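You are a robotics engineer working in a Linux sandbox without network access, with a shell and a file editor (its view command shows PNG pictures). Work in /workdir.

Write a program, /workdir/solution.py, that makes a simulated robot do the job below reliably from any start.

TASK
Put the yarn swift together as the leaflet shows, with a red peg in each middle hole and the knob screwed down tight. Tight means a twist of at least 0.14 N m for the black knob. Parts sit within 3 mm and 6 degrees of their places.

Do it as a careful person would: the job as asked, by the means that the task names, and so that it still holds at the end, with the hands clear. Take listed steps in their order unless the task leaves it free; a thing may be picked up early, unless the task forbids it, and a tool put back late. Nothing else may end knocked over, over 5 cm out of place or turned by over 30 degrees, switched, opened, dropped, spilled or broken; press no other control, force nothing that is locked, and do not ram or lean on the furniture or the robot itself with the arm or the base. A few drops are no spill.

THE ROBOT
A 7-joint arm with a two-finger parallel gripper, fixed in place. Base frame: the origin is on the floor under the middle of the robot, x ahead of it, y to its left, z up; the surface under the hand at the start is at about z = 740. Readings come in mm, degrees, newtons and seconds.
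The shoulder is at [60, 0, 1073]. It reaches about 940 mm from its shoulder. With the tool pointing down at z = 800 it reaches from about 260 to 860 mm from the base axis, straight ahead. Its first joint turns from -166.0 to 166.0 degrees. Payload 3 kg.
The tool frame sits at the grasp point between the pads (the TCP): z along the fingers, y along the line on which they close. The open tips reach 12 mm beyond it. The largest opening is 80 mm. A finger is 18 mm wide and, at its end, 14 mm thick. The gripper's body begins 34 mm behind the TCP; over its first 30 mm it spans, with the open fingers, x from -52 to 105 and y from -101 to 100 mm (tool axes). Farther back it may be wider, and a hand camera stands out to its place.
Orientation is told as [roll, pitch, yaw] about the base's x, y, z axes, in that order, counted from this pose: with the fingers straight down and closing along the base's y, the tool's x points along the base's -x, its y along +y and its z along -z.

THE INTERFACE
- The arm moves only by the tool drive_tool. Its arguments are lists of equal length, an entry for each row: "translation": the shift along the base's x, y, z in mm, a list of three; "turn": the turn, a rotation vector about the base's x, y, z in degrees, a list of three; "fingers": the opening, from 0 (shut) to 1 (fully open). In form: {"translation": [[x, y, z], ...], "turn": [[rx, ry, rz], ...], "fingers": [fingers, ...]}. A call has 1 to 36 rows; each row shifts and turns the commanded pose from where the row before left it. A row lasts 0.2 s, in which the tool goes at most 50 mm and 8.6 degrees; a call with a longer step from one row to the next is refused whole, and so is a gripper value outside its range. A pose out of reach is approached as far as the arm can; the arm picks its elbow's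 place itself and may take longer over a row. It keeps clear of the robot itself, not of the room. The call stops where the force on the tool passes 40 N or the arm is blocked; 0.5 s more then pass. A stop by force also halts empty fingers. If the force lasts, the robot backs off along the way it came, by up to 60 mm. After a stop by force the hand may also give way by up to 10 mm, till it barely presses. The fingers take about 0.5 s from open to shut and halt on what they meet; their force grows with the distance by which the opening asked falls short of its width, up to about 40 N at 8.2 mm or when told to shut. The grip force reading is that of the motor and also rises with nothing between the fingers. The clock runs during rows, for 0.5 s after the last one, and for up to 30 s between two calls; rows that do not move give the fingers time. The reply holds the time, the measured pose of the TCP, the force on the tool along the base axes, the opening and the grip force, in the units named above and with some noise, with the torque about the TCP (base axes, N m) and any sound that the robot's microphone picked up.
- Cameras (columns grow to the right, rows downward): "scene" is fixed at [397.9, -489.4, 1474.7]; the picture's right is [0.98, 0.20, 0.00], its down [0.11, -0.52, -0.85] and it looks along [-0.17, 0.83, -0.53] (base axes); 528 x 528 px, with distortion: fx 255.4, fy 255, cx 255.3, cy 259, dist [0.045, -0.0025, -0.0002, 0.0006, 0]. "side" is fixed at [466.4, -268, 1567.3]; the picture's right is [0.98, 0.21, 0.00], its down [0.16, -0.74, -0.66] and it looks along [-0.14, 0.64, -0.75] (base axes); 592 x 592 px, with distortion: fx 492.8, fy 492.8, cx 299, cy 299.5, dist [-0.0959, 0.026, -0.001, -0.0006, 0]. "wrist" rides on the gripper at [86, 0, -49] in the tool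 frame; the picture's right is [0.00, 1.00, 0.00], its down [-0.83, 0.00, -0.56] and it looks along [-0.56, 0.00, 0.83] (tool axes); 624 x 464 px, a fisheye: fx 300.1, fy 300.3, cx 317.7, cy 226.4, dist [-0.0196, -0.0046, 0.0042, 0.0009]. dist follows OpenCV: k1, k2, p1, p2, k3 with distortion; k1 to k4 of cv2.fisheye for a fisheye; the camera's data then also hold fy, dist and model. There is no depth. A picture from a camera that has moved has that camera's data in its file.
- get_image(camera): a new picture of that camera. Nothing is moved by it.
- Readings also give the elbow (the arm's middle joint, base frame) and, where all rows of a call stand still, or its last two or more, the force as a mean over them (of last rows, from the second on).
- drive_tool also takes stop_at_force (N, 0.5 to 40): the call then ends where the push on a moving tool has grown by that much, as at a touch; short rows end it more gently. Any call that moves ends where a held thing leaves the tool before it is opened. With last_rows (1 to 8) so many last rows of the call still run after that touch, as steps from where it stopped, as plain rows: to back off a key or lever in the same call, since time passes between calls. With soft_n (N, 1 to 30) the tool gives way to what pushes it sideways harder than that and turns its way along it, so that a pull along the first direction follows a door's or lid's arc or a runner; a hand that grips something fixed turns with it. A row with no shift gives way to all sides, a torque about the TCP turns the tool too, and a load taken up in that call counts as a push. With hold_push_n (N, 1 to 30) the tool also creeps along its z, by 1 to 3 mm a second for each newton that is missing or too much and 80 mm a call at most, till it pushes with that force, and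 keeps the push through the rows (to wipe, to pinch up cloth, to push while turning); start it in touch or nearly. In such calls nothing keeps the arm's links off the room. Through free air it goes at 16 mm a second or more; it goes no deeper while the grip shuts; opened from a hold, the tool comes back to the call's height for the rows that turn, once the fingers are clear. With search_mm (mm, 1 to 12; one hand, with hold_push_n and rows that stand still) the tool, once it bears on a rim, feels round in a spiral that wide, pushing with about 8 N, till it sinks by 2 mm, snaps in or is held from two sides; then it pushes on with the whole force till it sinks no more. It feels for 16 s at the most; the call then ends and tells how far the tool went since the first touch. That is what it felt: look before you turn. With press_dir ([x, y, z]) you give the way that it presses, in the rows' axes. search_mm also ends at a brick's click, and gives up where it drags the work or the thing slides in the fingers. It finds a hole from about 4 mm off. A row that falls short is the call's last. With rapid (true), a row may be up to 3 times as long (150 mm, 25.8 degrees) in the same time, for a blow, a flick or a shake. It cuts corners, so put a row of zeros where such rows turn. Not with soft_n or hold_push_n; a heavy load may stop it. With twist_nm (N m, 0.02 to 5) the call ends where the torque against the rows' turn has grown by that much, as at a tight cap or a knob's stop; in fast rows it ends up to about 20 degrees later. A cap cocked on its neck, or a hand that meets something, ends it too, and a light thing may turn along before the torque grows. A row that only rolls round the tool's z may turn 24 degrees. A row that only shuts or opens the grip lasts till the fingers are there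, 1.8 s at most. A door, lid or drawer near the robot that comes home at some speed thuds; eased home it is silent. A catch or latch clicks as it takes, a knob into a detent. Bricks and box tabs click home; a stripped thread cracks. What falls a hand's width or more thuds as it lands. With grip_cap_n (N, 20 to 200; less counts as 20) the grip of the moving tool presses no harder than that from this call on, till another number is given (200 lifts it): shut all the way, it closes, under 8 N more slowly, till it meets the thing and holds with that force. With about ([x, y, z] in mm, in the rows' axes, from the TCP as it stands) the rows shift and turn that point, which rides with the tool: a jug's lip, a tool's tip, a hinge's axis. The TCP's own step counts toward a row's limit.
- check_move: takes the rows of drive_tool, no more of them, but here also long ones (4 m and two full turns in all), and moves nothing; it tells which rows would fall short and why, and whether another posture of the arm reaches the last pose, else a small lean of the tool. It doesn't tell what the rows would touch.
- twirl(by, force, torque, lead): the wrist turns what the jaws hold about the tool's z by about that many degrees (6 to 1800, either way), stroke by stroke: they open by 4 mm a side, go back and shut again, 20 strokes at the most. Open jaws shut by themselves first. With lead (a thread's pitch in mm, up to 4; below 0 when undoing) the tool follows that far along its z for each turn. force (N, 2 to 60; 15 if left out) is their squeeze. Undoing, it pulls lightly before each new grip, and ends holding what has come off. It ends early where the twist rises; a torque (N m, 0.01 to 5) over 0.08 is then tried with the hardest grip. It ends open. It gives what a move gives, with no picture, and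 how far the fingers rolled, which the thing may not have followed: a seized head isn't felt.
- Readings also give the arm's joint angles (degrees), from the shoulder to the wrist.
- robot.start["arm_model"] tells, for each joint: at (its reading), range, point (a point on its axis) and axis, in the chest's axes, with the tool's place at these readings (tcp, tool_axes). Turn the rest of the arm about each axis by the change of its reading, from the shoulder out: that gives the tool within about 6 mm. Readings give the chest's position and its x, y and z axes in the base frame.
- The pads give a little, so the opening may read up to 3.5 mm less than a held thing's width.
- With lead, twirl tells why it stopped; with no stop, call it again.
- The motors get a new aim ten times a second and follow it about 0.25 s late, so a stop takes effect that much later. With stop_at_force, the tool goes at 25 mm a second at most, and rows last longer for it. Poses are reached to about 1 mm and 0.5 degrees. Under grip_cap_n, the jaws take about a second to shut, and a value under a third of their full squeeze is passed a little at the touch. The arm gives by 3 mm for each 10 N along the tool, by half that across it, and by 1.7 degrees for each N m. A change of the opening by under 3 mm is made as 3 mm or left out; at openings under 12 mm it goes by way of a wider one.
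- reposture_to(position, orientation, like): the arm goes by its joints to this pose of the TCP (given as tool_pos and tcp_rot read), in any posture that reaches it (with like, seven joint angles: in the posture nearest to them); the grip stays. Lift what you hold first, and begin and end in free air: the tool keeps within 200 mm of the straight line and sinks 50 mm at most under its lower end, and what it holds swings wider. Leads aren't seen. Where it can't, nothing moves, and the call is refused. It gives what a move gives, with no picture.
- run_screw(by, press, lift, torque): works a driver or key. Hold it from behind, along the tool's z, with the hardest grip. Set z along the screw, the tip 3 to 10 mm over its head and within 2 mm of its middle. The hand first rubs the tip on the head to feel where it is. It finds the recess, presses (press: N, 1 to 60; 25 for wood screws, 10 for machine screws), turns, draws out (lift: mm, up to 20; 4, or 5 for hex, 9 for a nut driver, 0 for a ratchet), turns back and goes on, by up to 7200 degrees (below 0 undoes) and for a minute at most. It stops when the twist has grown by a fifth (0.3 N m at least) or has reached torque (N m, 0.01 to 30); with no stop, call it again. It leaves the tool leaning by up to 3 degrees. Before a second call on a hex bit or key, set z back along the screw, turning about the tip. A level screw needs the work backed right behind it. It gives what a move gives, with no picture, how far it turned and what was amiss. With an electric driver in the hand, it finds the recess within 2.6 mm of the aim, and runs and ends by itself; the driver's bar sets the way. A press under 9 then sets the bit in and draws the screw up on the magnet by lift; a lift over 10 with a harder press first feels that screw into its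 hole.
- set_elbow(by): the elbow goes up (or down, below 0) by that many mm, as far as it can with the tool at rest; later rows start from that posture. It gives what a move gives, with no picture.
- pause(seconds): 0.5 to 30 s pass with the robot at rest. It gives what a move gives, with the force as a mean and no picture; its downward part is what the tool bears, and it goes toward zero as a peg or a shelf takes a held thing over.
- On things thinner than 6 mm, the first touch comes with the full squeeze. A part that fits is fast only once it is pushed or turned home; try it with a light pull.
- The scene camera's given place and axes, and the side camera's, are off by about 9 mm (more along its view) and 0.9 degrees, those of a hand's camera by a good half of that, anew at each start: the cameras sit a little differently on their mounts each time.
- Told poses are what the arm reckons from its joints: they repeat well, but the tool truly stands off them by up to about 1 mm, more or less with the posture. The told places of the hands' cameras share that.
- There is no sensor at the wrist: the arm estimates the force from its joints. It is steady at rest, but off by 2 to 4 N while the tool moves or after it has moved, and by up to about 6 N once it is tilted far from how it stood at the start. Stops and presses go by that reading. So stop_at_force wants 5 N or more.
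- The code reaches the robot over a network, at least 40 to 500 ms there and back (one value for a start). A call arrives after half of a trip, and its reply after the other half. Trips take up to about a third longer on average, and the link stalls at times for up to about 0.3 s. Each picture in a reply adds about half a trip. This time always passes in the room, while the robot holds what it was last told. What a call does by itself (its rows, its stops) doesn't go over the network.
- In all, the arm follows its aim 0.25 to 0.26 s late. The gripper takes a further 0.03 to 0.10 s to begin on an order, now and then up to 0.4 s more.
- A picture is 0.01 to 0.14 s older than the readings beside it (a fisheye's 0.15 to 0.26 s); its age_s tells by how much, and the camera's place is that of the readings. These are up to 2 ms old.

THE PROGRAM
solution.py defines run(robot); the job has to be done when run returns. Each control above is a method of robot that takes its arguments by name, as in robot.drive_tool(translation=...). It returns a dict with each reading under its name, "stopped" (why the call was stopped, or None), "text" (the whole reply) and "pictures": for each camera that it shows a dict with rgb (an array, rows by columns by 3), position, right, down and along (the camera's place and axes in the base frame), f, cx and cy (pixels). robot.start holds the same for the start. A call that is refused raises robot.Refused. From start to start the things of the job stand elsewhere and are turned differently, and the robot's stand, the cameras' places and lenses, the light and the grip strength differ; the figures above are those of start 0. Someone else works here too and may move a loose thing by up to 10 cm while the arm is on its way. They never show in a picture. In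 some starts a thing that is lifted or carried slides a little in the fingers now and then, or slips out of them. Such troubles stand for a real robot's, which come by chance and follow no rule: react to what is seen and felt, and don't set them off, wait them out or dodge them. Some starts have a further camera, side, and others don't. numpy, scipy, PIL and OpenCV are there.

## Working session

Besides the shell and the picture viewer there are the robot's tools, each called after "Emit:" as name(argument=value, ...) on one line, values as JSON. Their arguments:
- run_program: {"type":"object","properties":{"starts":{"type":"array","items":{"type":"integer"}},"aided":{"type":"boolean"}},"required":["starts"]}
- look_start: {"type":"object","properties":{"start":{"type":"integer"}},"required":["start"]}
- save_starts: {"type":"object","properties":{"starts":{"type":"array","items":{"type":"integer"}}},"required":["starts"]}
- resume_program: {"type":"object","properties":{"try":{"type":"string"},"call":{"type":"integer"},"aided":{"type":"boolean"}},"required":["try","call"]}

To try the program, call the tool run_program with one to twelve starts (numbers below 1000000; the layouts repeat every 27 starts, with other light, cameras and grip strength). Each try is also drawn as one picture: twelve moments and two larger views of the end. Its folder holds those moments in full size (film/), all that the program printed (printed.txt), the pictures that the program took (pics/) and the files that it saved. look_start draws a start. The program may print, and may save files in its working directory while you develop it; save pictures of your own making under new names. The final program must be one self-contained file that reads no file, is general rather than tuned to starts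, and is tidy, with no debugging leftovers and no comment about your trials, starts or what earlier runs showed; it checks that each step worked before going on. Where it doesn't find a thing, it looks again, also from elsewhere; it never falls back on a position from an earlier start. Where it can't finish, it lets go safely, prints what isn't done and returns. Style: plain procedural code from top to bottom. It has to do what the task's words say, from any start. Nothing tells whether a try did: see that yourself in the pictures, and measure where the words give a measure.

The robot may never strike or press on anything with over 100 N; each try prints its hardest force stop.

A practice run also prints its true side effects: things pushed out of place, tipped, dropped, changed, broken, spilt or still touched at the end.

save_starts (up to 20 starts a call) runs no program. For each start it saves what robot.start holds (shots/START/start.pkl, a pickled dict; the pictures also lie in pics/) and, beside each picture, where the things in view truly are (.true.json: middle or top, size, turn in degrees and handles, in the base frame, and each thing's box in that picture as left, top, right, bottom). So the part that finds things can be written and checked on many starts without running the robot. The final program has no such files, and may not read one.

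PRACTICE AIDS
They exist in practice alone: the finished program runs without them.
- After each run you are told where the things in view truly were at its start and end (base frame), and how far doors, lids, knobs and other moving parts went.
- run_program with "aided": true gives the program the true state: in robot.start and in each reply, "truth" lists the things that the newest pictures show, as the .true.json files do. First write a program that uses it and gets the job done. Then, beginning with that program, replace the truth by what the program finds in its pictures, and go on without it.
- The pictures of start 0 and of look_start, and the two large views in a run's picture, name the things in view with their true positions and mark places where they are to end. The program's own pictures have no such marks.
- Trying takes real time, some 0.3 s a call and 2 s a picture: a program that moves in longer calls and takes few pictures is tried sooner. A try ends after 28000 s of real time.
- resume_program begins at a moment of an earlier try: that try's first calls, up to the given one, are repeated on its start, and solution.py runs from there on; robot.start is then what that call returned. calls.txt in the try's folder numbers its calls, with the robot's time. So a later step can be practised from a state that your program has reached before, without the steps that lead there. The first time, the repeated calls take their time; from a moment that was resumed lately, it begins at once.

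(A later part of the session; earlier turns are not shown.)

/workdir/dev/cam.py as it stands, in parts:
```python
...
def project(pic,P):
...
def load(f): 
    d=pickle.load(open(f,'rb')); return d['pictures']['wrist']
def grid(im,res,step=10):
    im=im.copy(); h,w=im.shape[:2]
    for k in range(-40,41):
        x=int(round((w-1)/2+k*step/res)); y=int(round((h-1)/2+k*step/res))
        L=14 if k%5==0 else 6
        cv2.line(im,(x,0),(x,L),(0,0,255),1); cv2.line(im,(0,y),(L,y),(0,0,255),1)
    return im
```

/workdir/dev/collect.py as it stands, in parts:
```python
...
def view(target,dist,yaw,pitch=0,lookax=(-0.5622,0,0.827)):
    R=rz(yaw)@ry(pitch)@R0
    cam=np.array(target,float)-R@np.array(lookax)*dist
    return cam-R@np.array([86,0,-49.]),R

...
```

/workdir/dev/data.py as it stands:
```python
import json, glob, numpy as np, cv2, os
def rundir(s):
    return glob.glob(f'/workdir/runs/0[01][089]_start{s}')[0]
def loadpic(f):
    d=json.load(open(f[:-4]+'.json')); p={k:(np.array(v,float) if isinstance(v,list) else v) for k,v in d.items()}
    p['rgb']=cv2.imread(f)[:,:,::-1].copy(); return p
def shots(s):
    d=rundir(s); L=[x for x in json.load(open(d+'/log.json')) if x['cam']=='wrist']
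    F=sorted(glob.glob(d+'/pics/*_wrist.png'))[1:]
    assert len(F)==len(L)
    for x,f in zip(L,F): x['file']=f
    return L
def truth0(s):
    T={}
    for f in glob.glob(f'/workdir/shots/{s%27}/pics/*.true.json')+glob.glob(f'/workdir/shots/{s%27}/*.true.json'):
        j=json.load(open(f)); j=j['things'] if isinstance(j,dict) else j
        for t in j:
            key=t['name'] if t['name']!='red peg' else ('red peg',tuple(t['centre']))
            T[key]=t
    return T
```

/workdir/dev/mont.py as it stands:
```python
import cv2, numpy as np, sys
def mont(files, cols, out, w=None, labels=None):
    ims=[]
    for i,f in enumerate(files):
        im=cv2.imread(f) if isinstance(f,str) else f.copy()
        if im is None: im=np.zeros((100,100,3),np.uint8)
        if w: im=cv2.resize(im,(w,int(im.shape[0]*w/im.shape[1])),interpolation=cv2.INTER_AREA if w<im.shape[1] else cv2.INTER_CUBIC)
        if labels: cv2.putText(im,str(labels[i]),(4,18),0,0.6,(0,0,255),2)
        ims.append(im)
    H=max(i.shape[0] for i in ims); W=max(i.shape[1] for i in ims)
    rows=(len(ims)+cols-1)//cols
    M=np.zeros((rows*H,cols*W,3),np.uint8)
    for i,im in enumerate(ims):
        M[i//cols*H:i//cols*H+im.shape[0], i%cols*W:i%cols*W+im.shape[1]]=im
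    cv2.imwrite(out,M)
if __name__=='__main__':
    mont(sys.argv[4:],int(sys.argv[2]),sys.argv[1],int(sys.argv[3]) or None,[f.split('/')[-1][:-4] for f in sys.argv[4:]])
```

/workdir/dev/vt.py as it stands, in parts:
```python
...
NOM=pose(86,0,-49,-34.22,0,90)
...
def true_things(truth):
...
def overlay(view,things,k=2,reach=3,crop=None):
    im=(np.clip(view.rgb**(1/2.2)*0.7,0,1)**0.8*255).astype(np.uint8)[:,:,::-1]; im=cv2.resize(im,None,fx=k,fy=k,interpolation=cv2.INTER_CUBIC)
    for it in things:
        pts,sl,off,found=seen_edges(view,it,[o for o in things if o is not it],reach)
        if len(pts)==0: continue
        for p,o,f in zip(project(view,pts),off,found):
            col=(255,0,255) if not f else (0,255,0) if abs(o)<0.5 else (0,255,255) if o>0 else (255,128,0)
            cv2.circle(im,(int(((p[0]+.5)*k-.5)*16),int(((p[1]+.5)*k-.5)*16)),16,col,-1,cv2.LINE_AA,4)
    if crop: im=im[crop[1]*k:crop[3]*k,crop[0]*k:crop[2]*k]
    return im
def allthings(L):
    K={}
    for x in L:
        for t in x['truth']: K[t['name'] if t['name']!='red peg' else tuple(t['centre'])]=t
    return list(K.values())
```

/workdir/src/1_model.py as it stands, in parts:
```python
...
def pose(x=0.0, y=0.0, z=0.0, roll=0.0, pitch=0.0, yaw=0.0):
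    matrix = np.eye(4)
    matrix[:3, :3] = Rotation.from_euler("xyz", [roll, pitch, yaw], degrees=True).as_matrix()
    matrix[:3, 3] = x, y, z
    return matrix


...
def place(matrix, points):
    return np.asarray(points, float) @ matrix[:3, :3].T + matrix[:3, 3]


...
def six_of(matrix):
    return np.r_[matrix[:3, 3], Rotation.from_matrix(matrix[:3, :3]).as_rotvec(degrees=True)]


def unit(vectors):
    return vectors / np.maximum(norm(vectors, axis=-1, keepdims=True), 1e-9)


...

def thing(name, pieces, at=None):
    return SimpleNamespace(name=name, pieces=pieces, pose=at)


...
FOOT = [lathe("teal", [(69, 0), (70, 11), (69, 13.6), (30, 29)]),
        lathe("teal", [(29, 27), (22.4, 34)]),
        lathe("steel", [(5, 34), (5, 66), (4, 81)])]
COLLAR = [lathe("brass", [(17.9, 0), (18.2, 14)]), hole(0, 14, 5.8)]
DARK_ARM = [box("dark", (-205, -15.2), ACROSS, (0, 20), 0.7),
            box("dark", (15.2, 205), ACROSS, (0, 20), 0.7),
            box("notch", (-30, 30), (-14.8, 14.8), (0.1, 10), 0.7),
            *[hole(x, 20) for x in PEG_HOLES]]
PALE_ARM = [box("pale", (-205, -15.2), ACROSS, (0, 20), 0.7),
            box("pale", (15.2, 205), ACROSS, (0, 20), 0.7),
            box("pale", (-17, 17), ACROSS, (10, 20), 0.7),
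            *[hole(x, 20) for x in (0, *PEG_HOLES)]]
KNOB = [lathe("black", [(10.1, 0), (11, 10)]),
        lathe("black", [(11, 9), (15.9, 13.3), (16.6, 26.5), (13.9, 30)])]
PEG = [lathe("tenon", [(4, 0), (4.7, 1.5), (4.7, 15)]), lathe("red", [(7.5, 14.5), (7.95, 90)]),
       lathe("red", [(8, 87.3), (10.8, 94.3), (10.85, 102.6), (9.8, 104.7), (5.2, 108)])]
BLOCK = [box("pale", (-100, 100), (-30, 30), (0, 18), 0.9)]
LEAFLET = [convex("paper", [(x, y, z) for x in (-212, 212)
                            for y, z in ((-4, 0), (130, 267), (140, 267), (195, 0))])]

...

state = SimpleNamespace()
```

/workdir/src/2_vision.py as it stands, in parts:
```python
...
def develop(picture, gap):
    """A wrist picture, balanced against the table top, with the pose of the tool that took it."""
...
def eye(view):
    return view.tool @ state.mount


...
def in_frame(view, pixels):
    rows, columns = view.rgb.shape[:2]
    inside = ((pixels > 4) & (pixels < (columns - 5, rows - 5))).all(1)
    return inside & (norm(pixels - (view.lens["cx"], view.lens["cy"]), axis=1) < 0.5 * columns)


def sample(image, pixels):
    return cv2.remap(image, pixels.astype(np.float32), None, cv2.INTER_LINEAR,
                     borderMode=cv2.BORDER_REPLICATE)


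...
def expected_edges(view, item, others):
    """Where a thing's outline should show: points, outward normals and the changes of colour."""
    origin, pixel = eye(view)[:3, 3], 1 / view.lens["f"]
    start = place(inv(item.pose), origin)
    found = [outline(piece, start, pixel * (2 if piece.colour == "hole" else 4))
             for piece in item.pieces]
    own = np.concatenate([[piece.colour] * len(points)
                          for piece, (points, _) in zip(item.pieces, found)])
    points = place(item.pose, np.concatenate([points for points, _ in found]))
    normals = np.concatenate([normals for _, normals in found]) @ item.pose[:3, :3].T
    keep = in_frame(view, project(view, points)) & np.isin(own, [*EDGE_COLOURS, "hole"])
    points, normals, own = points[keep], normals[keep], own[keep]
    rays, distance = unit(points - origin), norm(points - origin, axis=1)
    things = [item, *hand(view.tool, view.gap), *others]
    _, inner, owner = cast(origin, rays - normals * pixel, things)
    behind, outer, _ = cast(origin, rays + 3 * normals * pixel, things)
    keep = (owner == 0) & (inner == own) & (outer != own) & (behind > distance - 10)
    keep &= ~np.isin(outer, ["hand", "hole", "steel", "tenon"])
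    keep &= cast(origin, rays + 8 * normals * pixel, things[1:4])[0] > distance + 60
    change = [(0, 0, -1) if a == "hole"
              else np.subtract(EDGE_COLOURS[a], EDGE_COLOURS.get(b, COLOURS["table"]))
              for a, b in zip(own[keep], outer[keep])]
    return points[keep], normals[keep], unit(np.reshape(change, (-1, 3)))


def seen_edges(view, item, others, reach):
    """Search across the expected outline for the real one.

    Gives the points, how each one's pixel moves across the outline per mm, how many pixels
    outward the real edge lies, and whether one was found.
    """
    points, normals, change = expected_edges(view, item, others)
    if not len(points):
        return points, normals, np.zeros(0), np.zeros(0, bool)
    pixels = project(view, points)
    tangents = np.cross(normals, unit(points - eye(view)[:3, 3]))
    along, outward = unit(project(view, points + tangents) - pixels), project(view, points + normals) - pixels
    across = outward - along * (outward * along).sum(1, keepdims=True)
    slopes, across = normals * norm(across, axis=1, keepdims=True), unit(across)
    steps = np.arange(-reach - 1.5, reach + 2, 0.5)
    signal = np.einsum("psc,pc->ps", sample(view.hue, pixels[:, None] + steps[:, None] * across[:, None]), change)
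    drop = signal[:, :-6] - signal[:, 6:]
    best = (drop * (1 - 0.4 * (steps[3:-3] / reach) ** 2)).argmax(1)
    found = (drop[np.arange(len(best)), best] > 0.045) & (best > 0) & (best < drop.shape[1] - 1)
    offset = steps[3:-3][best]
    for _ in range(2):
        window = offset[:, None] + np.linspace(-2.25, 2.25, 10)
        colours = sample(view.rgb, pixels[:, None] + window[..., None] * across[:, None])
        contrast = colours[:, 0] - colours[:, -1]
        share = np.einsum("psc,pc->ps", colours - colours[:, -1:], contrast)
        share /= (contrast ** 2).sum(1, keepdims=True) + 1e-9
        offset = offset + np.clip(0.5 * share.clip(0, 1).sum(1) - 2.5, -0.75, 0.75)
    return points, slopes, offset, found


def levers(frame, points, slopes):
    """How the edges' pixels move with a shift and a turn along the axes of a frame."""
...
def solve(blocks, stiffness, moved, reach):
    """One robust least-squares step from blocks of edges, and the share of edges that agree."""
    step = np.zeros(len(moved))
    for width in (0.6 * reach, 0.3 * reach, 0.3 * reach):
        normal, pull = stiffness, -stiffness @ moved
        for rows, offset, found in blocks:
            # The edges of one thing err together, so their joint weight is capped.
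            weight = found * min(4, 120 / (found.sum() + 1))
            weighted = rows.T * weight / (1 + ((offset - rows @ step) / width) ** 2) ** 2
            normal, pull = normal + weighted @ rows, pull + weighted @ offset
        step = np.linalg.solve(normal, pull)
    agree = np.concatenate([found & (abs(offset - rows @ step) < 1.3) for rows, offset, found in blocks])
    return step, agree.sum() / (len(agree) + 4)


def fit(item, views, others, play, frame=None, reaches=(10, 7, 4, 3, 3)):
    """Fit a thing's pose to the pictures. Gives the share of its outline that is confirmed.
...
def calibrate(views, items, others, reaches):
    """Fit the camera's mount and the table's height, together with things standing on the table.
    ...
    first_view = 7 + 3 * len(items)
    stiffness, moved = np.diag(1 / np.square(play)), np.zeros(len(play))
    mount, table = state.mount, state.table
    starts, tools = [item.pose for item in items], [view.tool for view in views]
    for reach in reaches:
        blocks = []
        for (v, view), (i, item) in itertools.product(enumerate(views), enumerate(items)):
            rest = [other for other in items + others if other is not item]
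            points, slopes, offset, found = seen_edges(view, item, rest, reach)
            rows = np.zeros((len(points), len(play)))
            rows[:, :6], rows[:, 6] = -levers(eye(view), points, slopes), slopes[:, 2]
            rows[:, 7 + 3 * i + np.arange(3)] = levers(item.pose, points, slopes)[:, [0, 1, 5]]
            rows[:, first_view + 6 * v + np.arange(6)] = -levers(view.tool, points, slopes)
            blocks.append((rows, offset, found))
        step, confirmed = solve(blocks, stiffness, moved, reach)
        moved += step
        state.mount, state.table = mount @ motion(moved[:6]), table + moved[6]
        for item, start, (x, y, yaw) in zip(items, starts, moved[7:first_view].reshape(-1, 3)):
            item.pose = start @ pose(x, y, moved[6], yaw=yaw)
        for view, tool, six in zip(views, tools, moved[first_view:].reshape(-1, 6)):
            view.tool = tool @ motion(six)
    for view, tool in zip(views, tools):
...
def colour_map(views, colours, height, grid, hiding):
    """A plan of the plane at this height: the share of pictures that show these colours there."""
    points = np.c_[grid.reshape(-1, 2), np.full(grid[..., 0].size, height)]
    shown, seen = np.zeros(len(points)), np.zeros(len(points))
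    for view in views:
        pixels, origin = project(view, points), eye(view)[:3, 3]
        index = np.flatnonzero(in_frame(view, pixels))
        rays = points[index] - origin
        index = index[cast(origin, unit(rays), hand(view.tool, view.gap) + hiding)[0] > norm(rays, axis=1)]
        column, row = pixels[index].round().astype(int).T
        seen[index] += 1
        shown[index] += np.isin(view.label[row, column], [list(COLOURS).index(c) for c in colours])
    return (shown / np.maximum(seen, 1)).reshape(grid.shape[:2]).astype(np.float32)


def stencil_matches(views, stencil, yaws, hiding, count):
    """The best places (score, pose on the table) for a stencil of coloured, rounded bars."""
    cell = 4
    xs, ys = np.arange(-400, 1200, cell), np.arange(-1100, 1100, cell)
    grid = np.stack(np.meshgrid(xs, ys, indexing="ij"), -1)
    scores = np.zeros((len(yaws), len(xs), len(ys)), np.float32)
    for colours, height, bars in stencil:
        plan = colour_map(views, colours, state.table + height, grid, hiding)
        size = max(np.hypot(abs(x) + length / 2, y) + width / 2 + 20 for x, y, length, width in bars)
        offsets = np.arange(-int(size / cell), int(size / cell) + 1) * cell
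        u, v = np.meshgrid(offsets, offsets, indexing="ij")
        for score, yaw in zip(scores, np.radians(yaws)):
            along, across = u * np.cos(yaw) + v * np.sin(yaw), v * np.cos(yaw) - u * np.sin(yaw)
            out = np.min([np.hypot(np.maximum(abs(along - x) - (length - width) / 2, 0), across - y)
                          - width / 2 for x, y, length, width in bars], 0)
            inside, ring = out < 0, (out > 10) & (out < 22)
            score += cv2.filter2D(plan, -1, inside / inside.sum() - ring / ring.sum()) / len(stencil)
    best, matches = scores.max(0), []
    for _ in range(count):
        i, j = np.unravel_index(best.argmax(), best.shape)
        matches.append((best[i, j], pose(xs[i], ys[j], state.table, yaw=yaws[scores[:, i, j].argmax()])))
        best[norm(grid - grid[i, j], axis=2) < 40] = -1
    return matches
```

```bash
cd /workdir; python3 - <<'EOF'
s=open('src/1_model.py').read()
s=s.replace('''def thing(name, pieces, at=None):
    return SimpleNamespace(name=name, pieces=pieces, pose=at)
''','''def thing(name, pieces, at=None, **traits):
    return SimpleNamespace(name=name, pieces=pieces, pose=at, **traits)


def skin(item):
    return place(item.pose, np.concatenate([piece.skin for piece in item.pieces]))
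''')
s=s.replace('''for x in (-212, 212)
                            for y, z in ((-4, 0), (130, 267), (140, 267), (195, 0))])]''','''for x in (-222, 222)
                            for y, z in ((-10, 0), (125, 275), (150, 275), (205, 0))])]''')
s=s.replace('''state = SimpleNamespace()
''','''DOWN = pose(pitch=180)
SLIDING = (8, 8, 0.3, 0.05, 0.05, 5)
LEANING = (1, 1, 0.5, 6, 6, 0.01)

state = SimpleNamespace()


class Setback(Exception):
    """A try at a step has failed."""


def kit():
    """The things of the job.

    A stencil is a plan of coloured bars (x, y, length, width) at given heights. A grip is the
    TCP's place (x, z) in the thing's frame, and width is the thing's width there.
    """
    teal, halves, arm_grips = ("teal", "faded"), range(0, 180, 3), [(45, 15), (70, 15), (100, 15)]
    things = [
        thing("foot", FOOT, stencil=[(("teal",), 12, [(0, 0, 136, 136)])], yaws=[0],
              grips=[(0, 63)], width=10),
        thing("dark arm", DARK_ARM, stencil=[(("dark",), 14, [(0, 0, 410, 28)])], yaws=halves,
              grips=arm_grips, width=30),
        thing("pale arm", PALE_ARM, stencil=[(("pale",), 18, [(0, 0, 410, 28)])], yaws=halves,
              grips=arm_grips, width=30),
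        thing("peg block", BLOCK, stencil=[(("pale", "red"), 14, [(0, 0, 200, 56)])], yaws=halves),
        thing("leaflet", LEAFLET, yaws=range(0, 360, 4), stencil=[
            (teal, 150, [(-153, 76, 80, 44), (-51, 70, 56, 30), (51, 73, 32, 22), (153, 72, 32, 22)]),
            (teal, 38, [(-50, 15, 30, 16), (52, 21, 36, 22), (153, 26, 26, 26)])]),
        thing("collar", COLLAR, stencil=[(("brass",), 10, [(0, 0, 34, 34)])], yaws=[0],
              grips=[(0, 17)], width=36),
        thing("knob", KNOB, stencil=[(("black",), 22, [(0, 0, 30, 30)])], yaws=[0],
              grips=[(0, 23)], width=32),
        *[thing(f"peg {n}", PEG, stencil=[(("red",), 10, [(0, 0, 94, 17)])], yaws=range(0, 360, 6),
                grips=[(0, 79)], width=16) for n in (1, 2, 3, 4)]]
    return {item.name: item for item in things}


def others(*items):
    """All things whose place is known, but for these."""
    return [other for other in state.things.values()
            if other.pose is not None and not any(other is item for item in items)]
''')
open('src/1_model.py','w').write(s)

s=open('src/2_vision.py').read()
s=s.replace("others","around")
s=s.replace('''    """Where a thing's outline should show: points, outward normals and the changes of colour."""''','''    """Where a thing's outline should show.

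    Gives points, outward normals, the changes of colour, and which points are inner details.
    """''')
s=s.replace('''    return points[keep], normals[keep], unit(np.reshape(change, (-1, 3)))''','''    detail = (own == "hole") | (outer == "notch")
    return points[keep], normals[keep], unit(np.reshape(change, (-1, 3))), detail[keep]''')
s=s.replace('''    Gives the points, how each one's pixel moves across the outline per mm, how many pixels
    outward the real edge lies, and whether one was found.
    """
    points, normals, change = expected_edges(view, item, around)
    if not len(points):
        return points, normals, np.zeros(0), np.zeros(0, bool)''','''    Gives, for the outer outline and for the details: the points, how each one's pixel moves across
    the outline per mm, how many pixels outward the real edge lies, and whether one was found.
    """
    points, normals, change, detail = expected_edges(view, item, around)
    if not len(points):
        return []''')
s=s.replace('''    return points, slopes, offset, found


def levers''','''    return [(points[part], slopes[part], offset[part], found[part]) for part in (~detail, detail)]


def levers''')
s=s.replace('''    """One robust least-squares step from blocks of edges, and the share of edges that agree."""''','''    """One robust least-squares step from blocks of edges, and how well the blocks then agree."""''')
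s=s.replace('''    agree = np.concatenate([found & (abs(offset - rows @ step) < 1.3) for rows, offset, found in blocks])
    return step, agree.sum() / (len(agree) + 4)''','''    counts = np.array([len(found) for _, _, found in blocks])
    agree = np.array([(found & (abs(offset - rows @ step) < 1.3)).sum() for rows, offset, found in blocks])
    say = np.minimum(counts, 30)
    return step, (agree / np.maximum(counts, 1)) @ say / (say.sum() + 4)''')
s=s.replace('''        edges = [seen_edges(view, item, around, reach) for view in views]
        blocks = [(levers(frame, points, slopes), offset, found) for points, slopes, offset, found in edges]
''','''        blocks = [(levers(frame, points, slopes), offset, found) for view in views
                  for points, slopes, offset, found in seen_edges(view, item, around, reach)]
''')
s=s.replace('''            points, slopes, offset, found = seen_edges(view, item, rest, reach)
            rows = np.zeros((len(points), len(play)))
            rows[:, :6], rows[:, 6] = -levers(eye(view), points, slopes), slopes[:, 2]
            rows[:, 7 + 3 * i + np.arange(3)] = levers(item.pose, points, slopes)[:, [0, 1, 5]]
            rows[:, first_view + 6 * v + np.arange(6)] = -levers(view.tool, points, slopes)
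            blocks.append((rows, offset, found))''','''            for points, slopes, offset, found in seen_edges(view, item, rest, reach):
                rows = np.zeros((len(points), len(play)))
                rows[:, :6], rows[:, 6] = -levers(eye(view), points, slopes), slopes[:, 2]
                rows[:, 7 + 3 * i + np.arange(3)] = levers(item.pose, points, slopes)[:, [0, 1, 5]]
                rows[:, first_view + 6 * v + np.arange(6)] = -levers(view.tool, points, slopes)
                blocks.append((rows, offset, found))''')
s=s.replace("(shown / np.maximum(seen, 1))","(shown / (seen + 0.2))")
s=s.replace("scores = np.zeros((len(yaws), len(xs), len(ys)), np.float32)","scores = np.ones((len(yaws), len(xs), len(ys)), np.float32)")
s=s.replace("score += cv2.filter2D(plan, -1, inside / inside.sum() - ring / ring.sum()) / len(stencil)","np.minimum(score, cv2.filter2D(plan, -1, inside / inside.sum() - ring / ring.sum()), score)")
s+='''

def find(item, views, enough=0.6):
    """Search the pictures for a thing lying on the table. Its pose is None if it isn't found."""
    around, best = others(item), (enough, None)
    for score, item.pose in stencil_matches(views, item.stencil, item.yaws, around, 3):
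        if item.pieces is LEAFLET:
            rating = enough + score - 0.12
        else:
            rating = (score > 0.3) * fit(item, views, around, (10, 10, 1, 0.05, 0.05, 5))
        if rating > best[0]:
            best = rating, item.pose
    item.pose = best[1]
    return item.pose is not None
'''
open('src/2_vision.py','w').write(s)
s=open('dev/vt.py').read()
s=s.replace("""        pts,sl,off,found=seen_edges(view,it,[o for o in things if o is not it],reach)
        if len(pts)==0: continue
""","""        E=seen_edges(view,it,[o for o in things if o is not it],reach)
        if not E: continue
        pts,sl,off,found=(np.concatenate(c) for c in zip(*E))
""")
open('dev/vt.py','w').write(s)
EOF
cat > /tmp/t5.py <<'EOF'
from vt import *
import pickle
MT=pickle.load(open('dev/mounts.pkl','rb'))
NM={'foot':'swift foot','dark arm':'dark lower arm','pale arm':'pale upper arm','collar':'brass collar','knob':'black knob'}
for s in range(int(sys.argv[1]),54,2):
    L=shots(s); V=[develop(loadpic(x['file']),80) for x in L[1:4]]; N=[develop(loadpic(L[k]['file']),80) for k in (4,8)]
    state.mount=NOM.copy(); state.table=740.; state.things=K=kit()
    T={t.name:t for t in true_things(allthings(L[:4]) if s==38 else allthings(L))}; out=[]; t0=time.time()
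    big=[K[n] for n in ('foot','dark arm','pale arm')]
    for it in big:
        m=stencil_matches(V,it.stencil,it.yaws,[],3); best=(0,None); qs=[]
        for sc,p in m:
            q=[]
            for v in V:
                it.pose=p; q.append(fit(it,[v],[],(10,10,10,.05,.05,5)))
            qs.append(round(max(q),2))
        it.pose=m[int(np.argmax(qs))][1]; out.append(str(qs))
    q1=calibrate(V,big,[],(14,10,7,5,4)); q2=calibrate(V+N,big,[],(14,10,7,5,4,3,3))
    out.append(f'cal {q1:.2f} {q2:.2f} {state.table-740:.1f}')
    if s in MT: out.append(str(six_of(inv(MT[s])@state.mount)))
    print(s,*out); out=[]
    for n in ('leaflet','peg block','collar','knob'):
        it=K[n]; m=stencil_matches(V,it.stencil,it.yaws,others(it),3); r=[]
        for sc,it.pose in m:
            q=fit(it,V,others(it),(10,10,1,.05,.05,5)) if n!='leaflet' else 0; t=T.get(NM.get(n,n))
            r.append(f"{sc:.2f},{q:.2f},{min(999,norm(it.pose[:2,3]-t.pose[:2,3])) if t else -1:.0f}")
        find(it,V); out.append(n[:3]+' '+' '.join(r))
        if n=='leaflet' and n in T: out.append(str(six_of(inv(T[n].pose)@m[0][1])[[0,1,5]].round()))
    print(s,'   ',' | '.join(out),flush=True)
EOF
dev/py /tmp/t5.py 27 > /tmp/o1 & sleep 1; dev/py /tmp/t5.py 28 > /tmp/o2; wait; sort /tmp/o1 /tmp/o2 | sed 's/np.float64//g; s/[()]//g'
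```

```text
27     lea 0.31,0.00,111 0.29,0.00,335 0.26,0.00,6 | [ -38. -105.  -62.] | peg 0.67,0.84,2 0.51,0.49,54 0.49,0.56,30 | col 0.74,0.84,1 0.00,0.00,511 0.00,0.00,257 | kno 0.90,0.80,1 0.67,0.48,851 0.66,0.36,911
27 [0.88, 0.48, 0.88] [0.9, 0.63, 0.71] [0.94, 0.65, 0.7] cal 0.94 0.95 -0.2 [-0.14  0.67  0.23  0.27  0.05 -0.06]
28     lea 0.32,0.00,6 0.26,0.00,254 0.22,0.00,268 | [6. 2. 7.] | peg 0.58,0.80,1 0.43,0.37,32 0.37,0.43,554 | col 0.89,0.92,1 0.04,0.58,999 0.03,0.53,999 | kno 0.92,0.79,1 0.69,0.40,920 0.59,0.39,981
28 [0.88, 0.69, 0.2] [0.92, 0.76, 0.59] [0.93, 0.77, 0.71] cal 0.97 0.97 -0.3 [-0.31  0.14  0.53  0.03  0.04 -0.02]
29     lea 0.28,0.00,9 0.27,0.00,107 0.27,0.00,279 | [ 8. -4.  8.] | peg 0.66,0.81,2 0.47,0.67,20 0.46,0.70,23 | col 0.80,0.68,2 0.00,0.00,263 0.00,0.00,515 | kno 0.87,0.59,2 0.70,0.33,999 0.61,0.25,999
29 [0.88, 0.88, 0.15] [0.93, 0.75, 0.7] [0.93, 0.65, 0.82] cal 0.96 0.96 -0.5 [-1.13  0.33  0.23  0.1   0.39 -0.02]
30     lea 0.33,0.00,191 0.30,0.00,227 0.27,0.00,9 | [-186.  -45. -114.] | peg 0.69,0.81,3 0.47,0.50,36 0.46,0.56,22 | col 0.73,0.92,0 0.01,0.00,793 0.00,0.20,250 | kno 0.93,0.85,0 0.70,0.29,501 0.69,0.37,951
30 [0.88, 0.33, 0.8] [0.91, 0.68, 0.66] [0.93, 0.39, 0.62] cal 0.97 0.97 0.1
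31     lea 0.28,0.00,8 0.26,0.00,150 0.24,0.00,282 | [ 7. -3.  7.] | peg 0.70,0.84,2 0.53,0.63,19 0.47,0.65,24 | col 0.80,0.94,2 0.00,0.00,261 0.00,0.00,517 | kno 0.91,0.79,2 0.66,0.40,999 0.61,0.32,999
31 [0.88, 0.88, 0.88] [0.94, 0.69, 0.66] [0.93, 0.64, 0.79] cal 0.98 0.98 -0.2 [-0.2   0.43  0.15  0.09  0.19 -0.06]
32     lea 0.29,0.00,161 0.28,0.00,9 0.27,0.00,306 | [-140.  -79.  -92.] | peg 0.63,0.83,1 0.46,0.55,35 0.42,0.56,31 | col 0.76,0.95,1 0.00,0.00,507 0.00,0.00,253 | kno 0.92,0.82,0 0.68,0.47,722 0.68,0.50,472
32 [0.88, 0.88, 0.17] [0.93, 0.66, 0.71] [0.93, 0.68, 0.66] cal 0.98 0.98 -0.2
33     lea 0.27,0.00,118 0.27,0.00,111 0.26,0.00,7 | [-104.  -56.  -40.] | peg 0.66,0.84,1 0.49,0.53,41 0.44,0.56,32 | col 0.83,0.95,0 0.00,0.00,520 0.00,0.00,260 | kno 0.92,0.81,1 0.53,0.41,877 0.38,0.18,881
33 [0.88, 0.88, 0.88] [0.76, 0.57, 0.59] [0.93, 0.68, 0.63] cal 0.87 0.90 -0.6 [-0.01  0.35  0.64  0.03  0.04  0.04]
34     lea 0.37,0.00,161 0.31,0.00,219 0.27,0.00,6 | [-149.  -60.  -97.] | peg 0.72,0.77,1 0.53,0.40,45 0.53,0.54,29 | col 0.82,0.88,0 0.00,0.00,253 0.00,0.00,179 | kno 0.89,0.73,2 0.69,0.44,999 0.67,0.53,621
34 [0.88, 0.19, 0.16] [0.92, 0.67, 0.65] [0.93, 0.64, 0.63] cal 0.96 0.96 -0.2
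35     lea 0.33,0.00,174 0.29,0.00,194 0.23,0.00,215 | [-161.  -65. -103.] | peg 0.70,0.87,2 0.57,0.56,33 0.52,0.51,37 | col 0.86,0.95,1 0.25,0.21,854 0.01,0.00,826 | kno 0.94,0.85,1 0.69,0.45,884 0.62,0.36,982
35 [0.88, 0.46, 0.14] [0.77, 0.55, 0.62] [0.92, 0.74, 0.67] cal 0.89 0.92 -0.3 [ 0.08 -0.29  0.5   0.03 -0.05  0.01]
36     lea 0.26,0.00,6 0.25,0.00,357 0.25,0.00,252 | [3. 5. 6.] | peg 0.65,0.66,2 0.49,0.49,33 0.47,0.40,27 | col 0.77,0.68,1 0.00,0.00,262 0.00,0.00,502 | kno 0.83,0.56,1 0.76,0.20,321 0.52,0.36,957
36 [0.88, 0.83, 0.88] [0.92, 0.65, 0.72] [0.93, 0.66, 0.78] cal 0.97 0.97 0.2
37     lea 0.26,0.00,6 0.26,0.00,127 0.26,0.00,127 | [ 5. -2.  7.] | peg 0.66,0.79,1 0.47,0.48,52 0.45,0.31,591 | col 0.85,0.95,1 0.00,0.00,260 0.00,0.00,516 | kno 0.92,0.84,0 0.70,0.25,643 0.47,0.21,789
37 [0.88, 0.11, 0.13] [0.92, 0.67, 0.72] [0.93, 0.63, 0.76] cal 0.96 0.97 -0.4 [ 0.13 -0.13  0.46  0.04  0.1  -0.02]
38     lea 0.34,0.00,-1 0.27,0.00,-1 0.27,0.00,-1 | peg 0.67,0.77,-1 0.54,0.53,-1 0.48,0.48,-1 | col 0.82,0.91,1 0.00,0.09,267 0.00,0.00,520 | kno 0.92,0.81,1 0.70,0.40,954 0.61,0.45,576
38 [0.88, 0.88, 0.88] [0.91, 0.63, 0.69] [0.94, 0.7, 0.66] cal 0.97 0.98 -0.3
39     lea 0.35,0.00,162 0.27,0.00,9 0.25,0.00,203 | [-147.  -66.  -95.] | peg 0.66,0.72,0 0.48,0.52,40 0.47,0.61,43 | col 0.82,0.78,1 0.00,0.00,515 0.00,0.00,251 | kno 0.91,0.66,1 0.69,0.40,904 0.59,0.30,951
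39 [0.88, 0.13, 0.29] [0.93, 0.68, 0.65] [0.93, 0.72, 0.67] cal 0.97 0.97 -0.6 [-0.29  0.09  0.75  0.1   0.06 -0.02]
40     lea 0.31,0.00,6 0.30,0.00,259 0.26,0.00,132 | [6. 0. 6.] | peg 0.65,0.77,1 0.49,0.43,37 0.47,0.49,33 | col 0.85,0.95,1 0.00,0.00,258 0.00,0.09,509 | kno 0.85,0.71,0 0.67,0.17,84 0.60,0.40,929
40 [0.88, 0.88, 0.88] [0.92, 0.69, 0.72] [0.93, 0.63, 0.65] cal 0.96 0.96 -0.2
41     lea 0.28,0.00,6 0.26,0.00,242 0.25,0.00,218 | [ 6. -2.  7.] | peg 0.67,0.74,2 0.51,0.36,50 0.49,0.48,32 | col 0.87,0.88,2 0.00,0.00,528 0.00,0.00,252 | kno 0.88,0.81,4 0.66,0.45,999 0.62,0.32,483
41 [0.88, 0.13, 0.83] [0.92, 0.67, 0.71] [0.84, 0.69, 0.43] cal 0.95 0.93 -0.3 [ 0.03  0.72  0.68  0.24  0.11 -0.05]
42     lea 0.30,0.00,6 0.23,0.00,279 0.19,0.00,373 | [ 6. -2.  7.] | peg 0.62,0.86,2 0.45,0.52,34 0.43,0.55,32 | col 0.77,0.89,2 0.00,0.00,518 0.00,0.19,151 | kno 0.87,0.77,2 0.67,0.50,879 0.63,0.25,928
42 [0.88, 0.88, 0.44] [0.74, 0.64, 0.62] [0.94, 0.66, 0.74] cal 0.89 0.93 -0.4
43     lea 0.33,0.00,128 0.30,0.00,9 0.22,0.00,178 | [-112.  -63.  -44.] | peg 0.66,0.79,1 0.53,0.59,31 0.47,0.48,46 | col 0.85,0.89,1 0.00,0.00,517 0.00,0.00,263 | kno 0.90,0.76,1 0.60,0.22,503 0.53,0.33,999
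43 [0.88, 0.88, 0.74] [0.86, 0.62, 0.52] [0.93, 0.63, 0.67] cal 0.92 0.94 -0.2 [ 0.05  0.56  0.27  0.1   0.02 -0.1 ]
44     lea 0.29,0.00,9 0.24,0.00,270 0.21,0.00,233 | [ 9. -1.  8.] | peg 0.70,0.85,3 0.56,0.56,36 0.50,0.54,22 | col 0.78,0.92,1 0.00,0.00,499 0.00,0.21,252 | kno 0.88,0.66,1 0.74,0.17,343 0.69,0.42,999
44 [0.88, 0.88, 0.88] [0.91, 0.76, 0.69] [0.94, 0.68, 0.65] cal 0.93 0.95 -0.4
45     lea 0.31,0.00,117 0.28,0.00,125 0.27,0.00,9 | [-67. -96. -73.] | peg 0.66,0.79,1 0.48,0.49,48 0.44,0.52,31 | col 0.80,0.92,1 0.00,0.00,510 0.00,0.20,247 | kno 0.90,0.75,1 0.58,0.36,999 0.57,0.36,471
45 [0.88, 0.23, 0.19] [0.89, 0.65, 0.68] [0.93, 0.64, 0.64] cal 0.95 0.97 -0.5 [ 0.38 -0.93  0.57 -0.02 -0.07  0.01]
46     lea 0.28,0.00,147 0.27,0.00,8 0.19,0.00,227 | [-120.  -86.  -85.] | peg 0.66,0.84,1 0.48,0.61,36 0.43,0.54,35 | col 0.84,0.91,0 0.01,0.26,999 0.00,0.03,262 | kno 0.88,0.74,1 0.71,0.43,999 0.63,0.35,999
46 [0.88, 0.44, 0.88] [0.92, 0.76, 0.66] [0.92, 0.64, 0.74] cal 0.96 0.96 -0.8
47     lea 0.29,0.00,7 0.27,0.00,181 0.26,0.00,344 | [ 7. -0.  7.] | peg 0.62,0.77,0 0.45,0.49,17 0.41,0.47,35 | col 0.87,0.95,1 0.00,0.00,122 0.00,0.00,114 | kno 0.91,0.82,1 0.68,0.42,999 0.56,0.26,999
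47 [0.88, 0.15, 0.12] [0.83, 0.55, 0.59] [0.92, 0.65, 0.68] cal 0.87 0.91 -0.1 [ 0.17  0.52  0.51  0.05 -0.01 -0.02]
48     lea 0.28,0.00,328 0.24,0.00,175 0.23,0.00,12 | [-180.  274.  122.] | peg 0.68,0.85,2 0.48,0.54,26 0.46,0.60,29 | col 0.86,0.95,1 0.00,0.00,509 0.00,0.00,135 | kno 0.88,0.78,0 0.51,0.23,999 0.49,0.27,999
48 [0.88, 0.18, 0.13] [0.92, 0.65, 0.67] [0.93, 0.64, 0.7] cal 0.96 0.97 -0.3
49     lea 0.25,0.00,13 0.23,0.00,298 0.22,0.00,171 | [13.  2.  9.] | peg 0.66,0.81,2 0.45,0.49,44 0.45,0.57,34 | col 0.84,0.94,2 0.00,0.00,510 0.00,0.14,263 | kno 0.90,0.76,1 0.56,0.43,999 0.52,0.30,999
49 [0.88, 0.88, 0.18] [0.93, 0.81, 0.65] [0.94, 0.76, 0.62] cal 0.96 0.97 -0.6 [-0.12 -0.94  0.37  0.03  0.03 -0.01]
50     lea 0.25,0.00,7 0.23,0.00,230 0.23,0.00,138 | [7. 2. 8.] | peg 0.59,0.62,1 0.45,0.42,32 0.44,0.42,38 | col 0.81,0.80,1 0.00,0.60,254 0.00,0.00,779 | kno 0.88,0.64,2 0.78,0.20,344 0.69,0.32,999
50 [0.88, 0.47, 0.12] [0.89, 0.69, 0.69] [0.93, 0.43, 0.72] cal 0.96 0.97 -0.0
51     lea 0.25,0.00,263 0.25,0.00,16 0.23,0.00,284 | [-87. 249. 125.] | peg 0.65,0.85,1 0.48,0.60,19 0.44,0.57,31 | col 0.87,0.95,1 0.14,0.11,666 0.01,0.35,969 | kno 0.92,0.80,1 0.68,0.32,957 0.54,0.36,999
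51 [0.88, 0.88, 0.72] [0.93, 0.65, 0.77] [0.93, 0.64, 0.64] cal 0.98 0.97 -0.4 [-0.3   0.31  0.67  0.03  0.05  0.02]
52     lea 0.28,0.00,144 0.27,0.00,284 0.25,0.00,356 | [-125.  -71.  -57.] | peg 0.63,0.83,1 0.47,0.53,36 0.40,0.55,32 | col 0.81,0.94,2 0.00,0.00,260 0.00,0.10,498 | kno 0.92,0.78,2 0.81,0.31,445 0.51,0.36,999
52 [0.88, 0.5, 0.17] [0.91, 0.67, 0.62] [0.93, 0.68, 0.65] cal 0.96 0.97 -0.8
53     lea 0.30,0.00,154 0.27,0.00,288 0.22,0.00,7 | [-131.  -82.  -90.] | peg 0.66,0.79,5 0.50,0.48,32 0.46,0.53,27 | col 0.72,0.71,1 0.00,0.00,260 0.00,0.06,500 | kno 0.85,0.67,1 0.67,0.40,999 0.59,0.32,999
53 [0.88, 0.11, 0.14] [0.93, 0.68, 0.68] [0.94, 0.68, 0.72] cal 0.98 0.97 -0.5 [ 0.39 -0.1   0.74 -0.02  0.01  0.01]
```

```bash
cd /workdir; cat > /tmp/t6.py <<'EOF'
from vt import *
import pickle
from cam import grid
from scipy.optimize import minimize
MT=pickle.load(open('dev/mounts.pkl','rb'))
D=[]
for s in MT:
    L=shots(s); T={t.name:t for t in true_things(allthings(L))}
    if 'leaflet' not in T: continue
    for k in (1,2,3,-1,-6): D.append((s,develop(loadpic(L[k]['file']),80),T['leaflet'].pose))
def avg(y0,sl,res=2.):
    u,w=np.meshgrid(np.arange(-230,230.1,res),np.arange(320,-20.1,-res)); P=np.stack([u,y0+w*np.cos(np.radians(sl)),w*np.sin(np.radians(sl))],-1).reshape(-1,3)
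    A=[]
    for s,v,T in D:
        state.mount=MT[s]; px=project(v,place(T,P)); ok=in_frame(v,px)&~((px[:,1]>300)&(abs(abs(px[:,0]-317)-150)<70))&(px[:,1]<400)
        im=sample(v.rgb,px.reshape(*u.shape,2))**(1/2.2); im[~ok.reshape(u.shape)]=np.nan; A.append(im)
    return np.nanmean(A,0)
import warnings; warnings.simplefilter('ignore')
f=lambda p:-np.nanstd(avg(*p,4.)[15:-10,10:-10])
r=minimize(f,[0,63],method='Nelder-Mead',options=dict(initial_simplex=[[0,63],[6,63],[0,66]],maxfev=30)); print(r.x)
im=(np.nan_to_num(avg(*r.x,1.))*220).clip(0,255).astype(np.uint8)[:,:,::-1]
cv2.imwrite('view/a.png',grid(cv2.resize(im,None,fx=3,fy=3),1/3))
EOF
dev/py /tmp/t6.py
```

```text
[-1.39 60.48]
```

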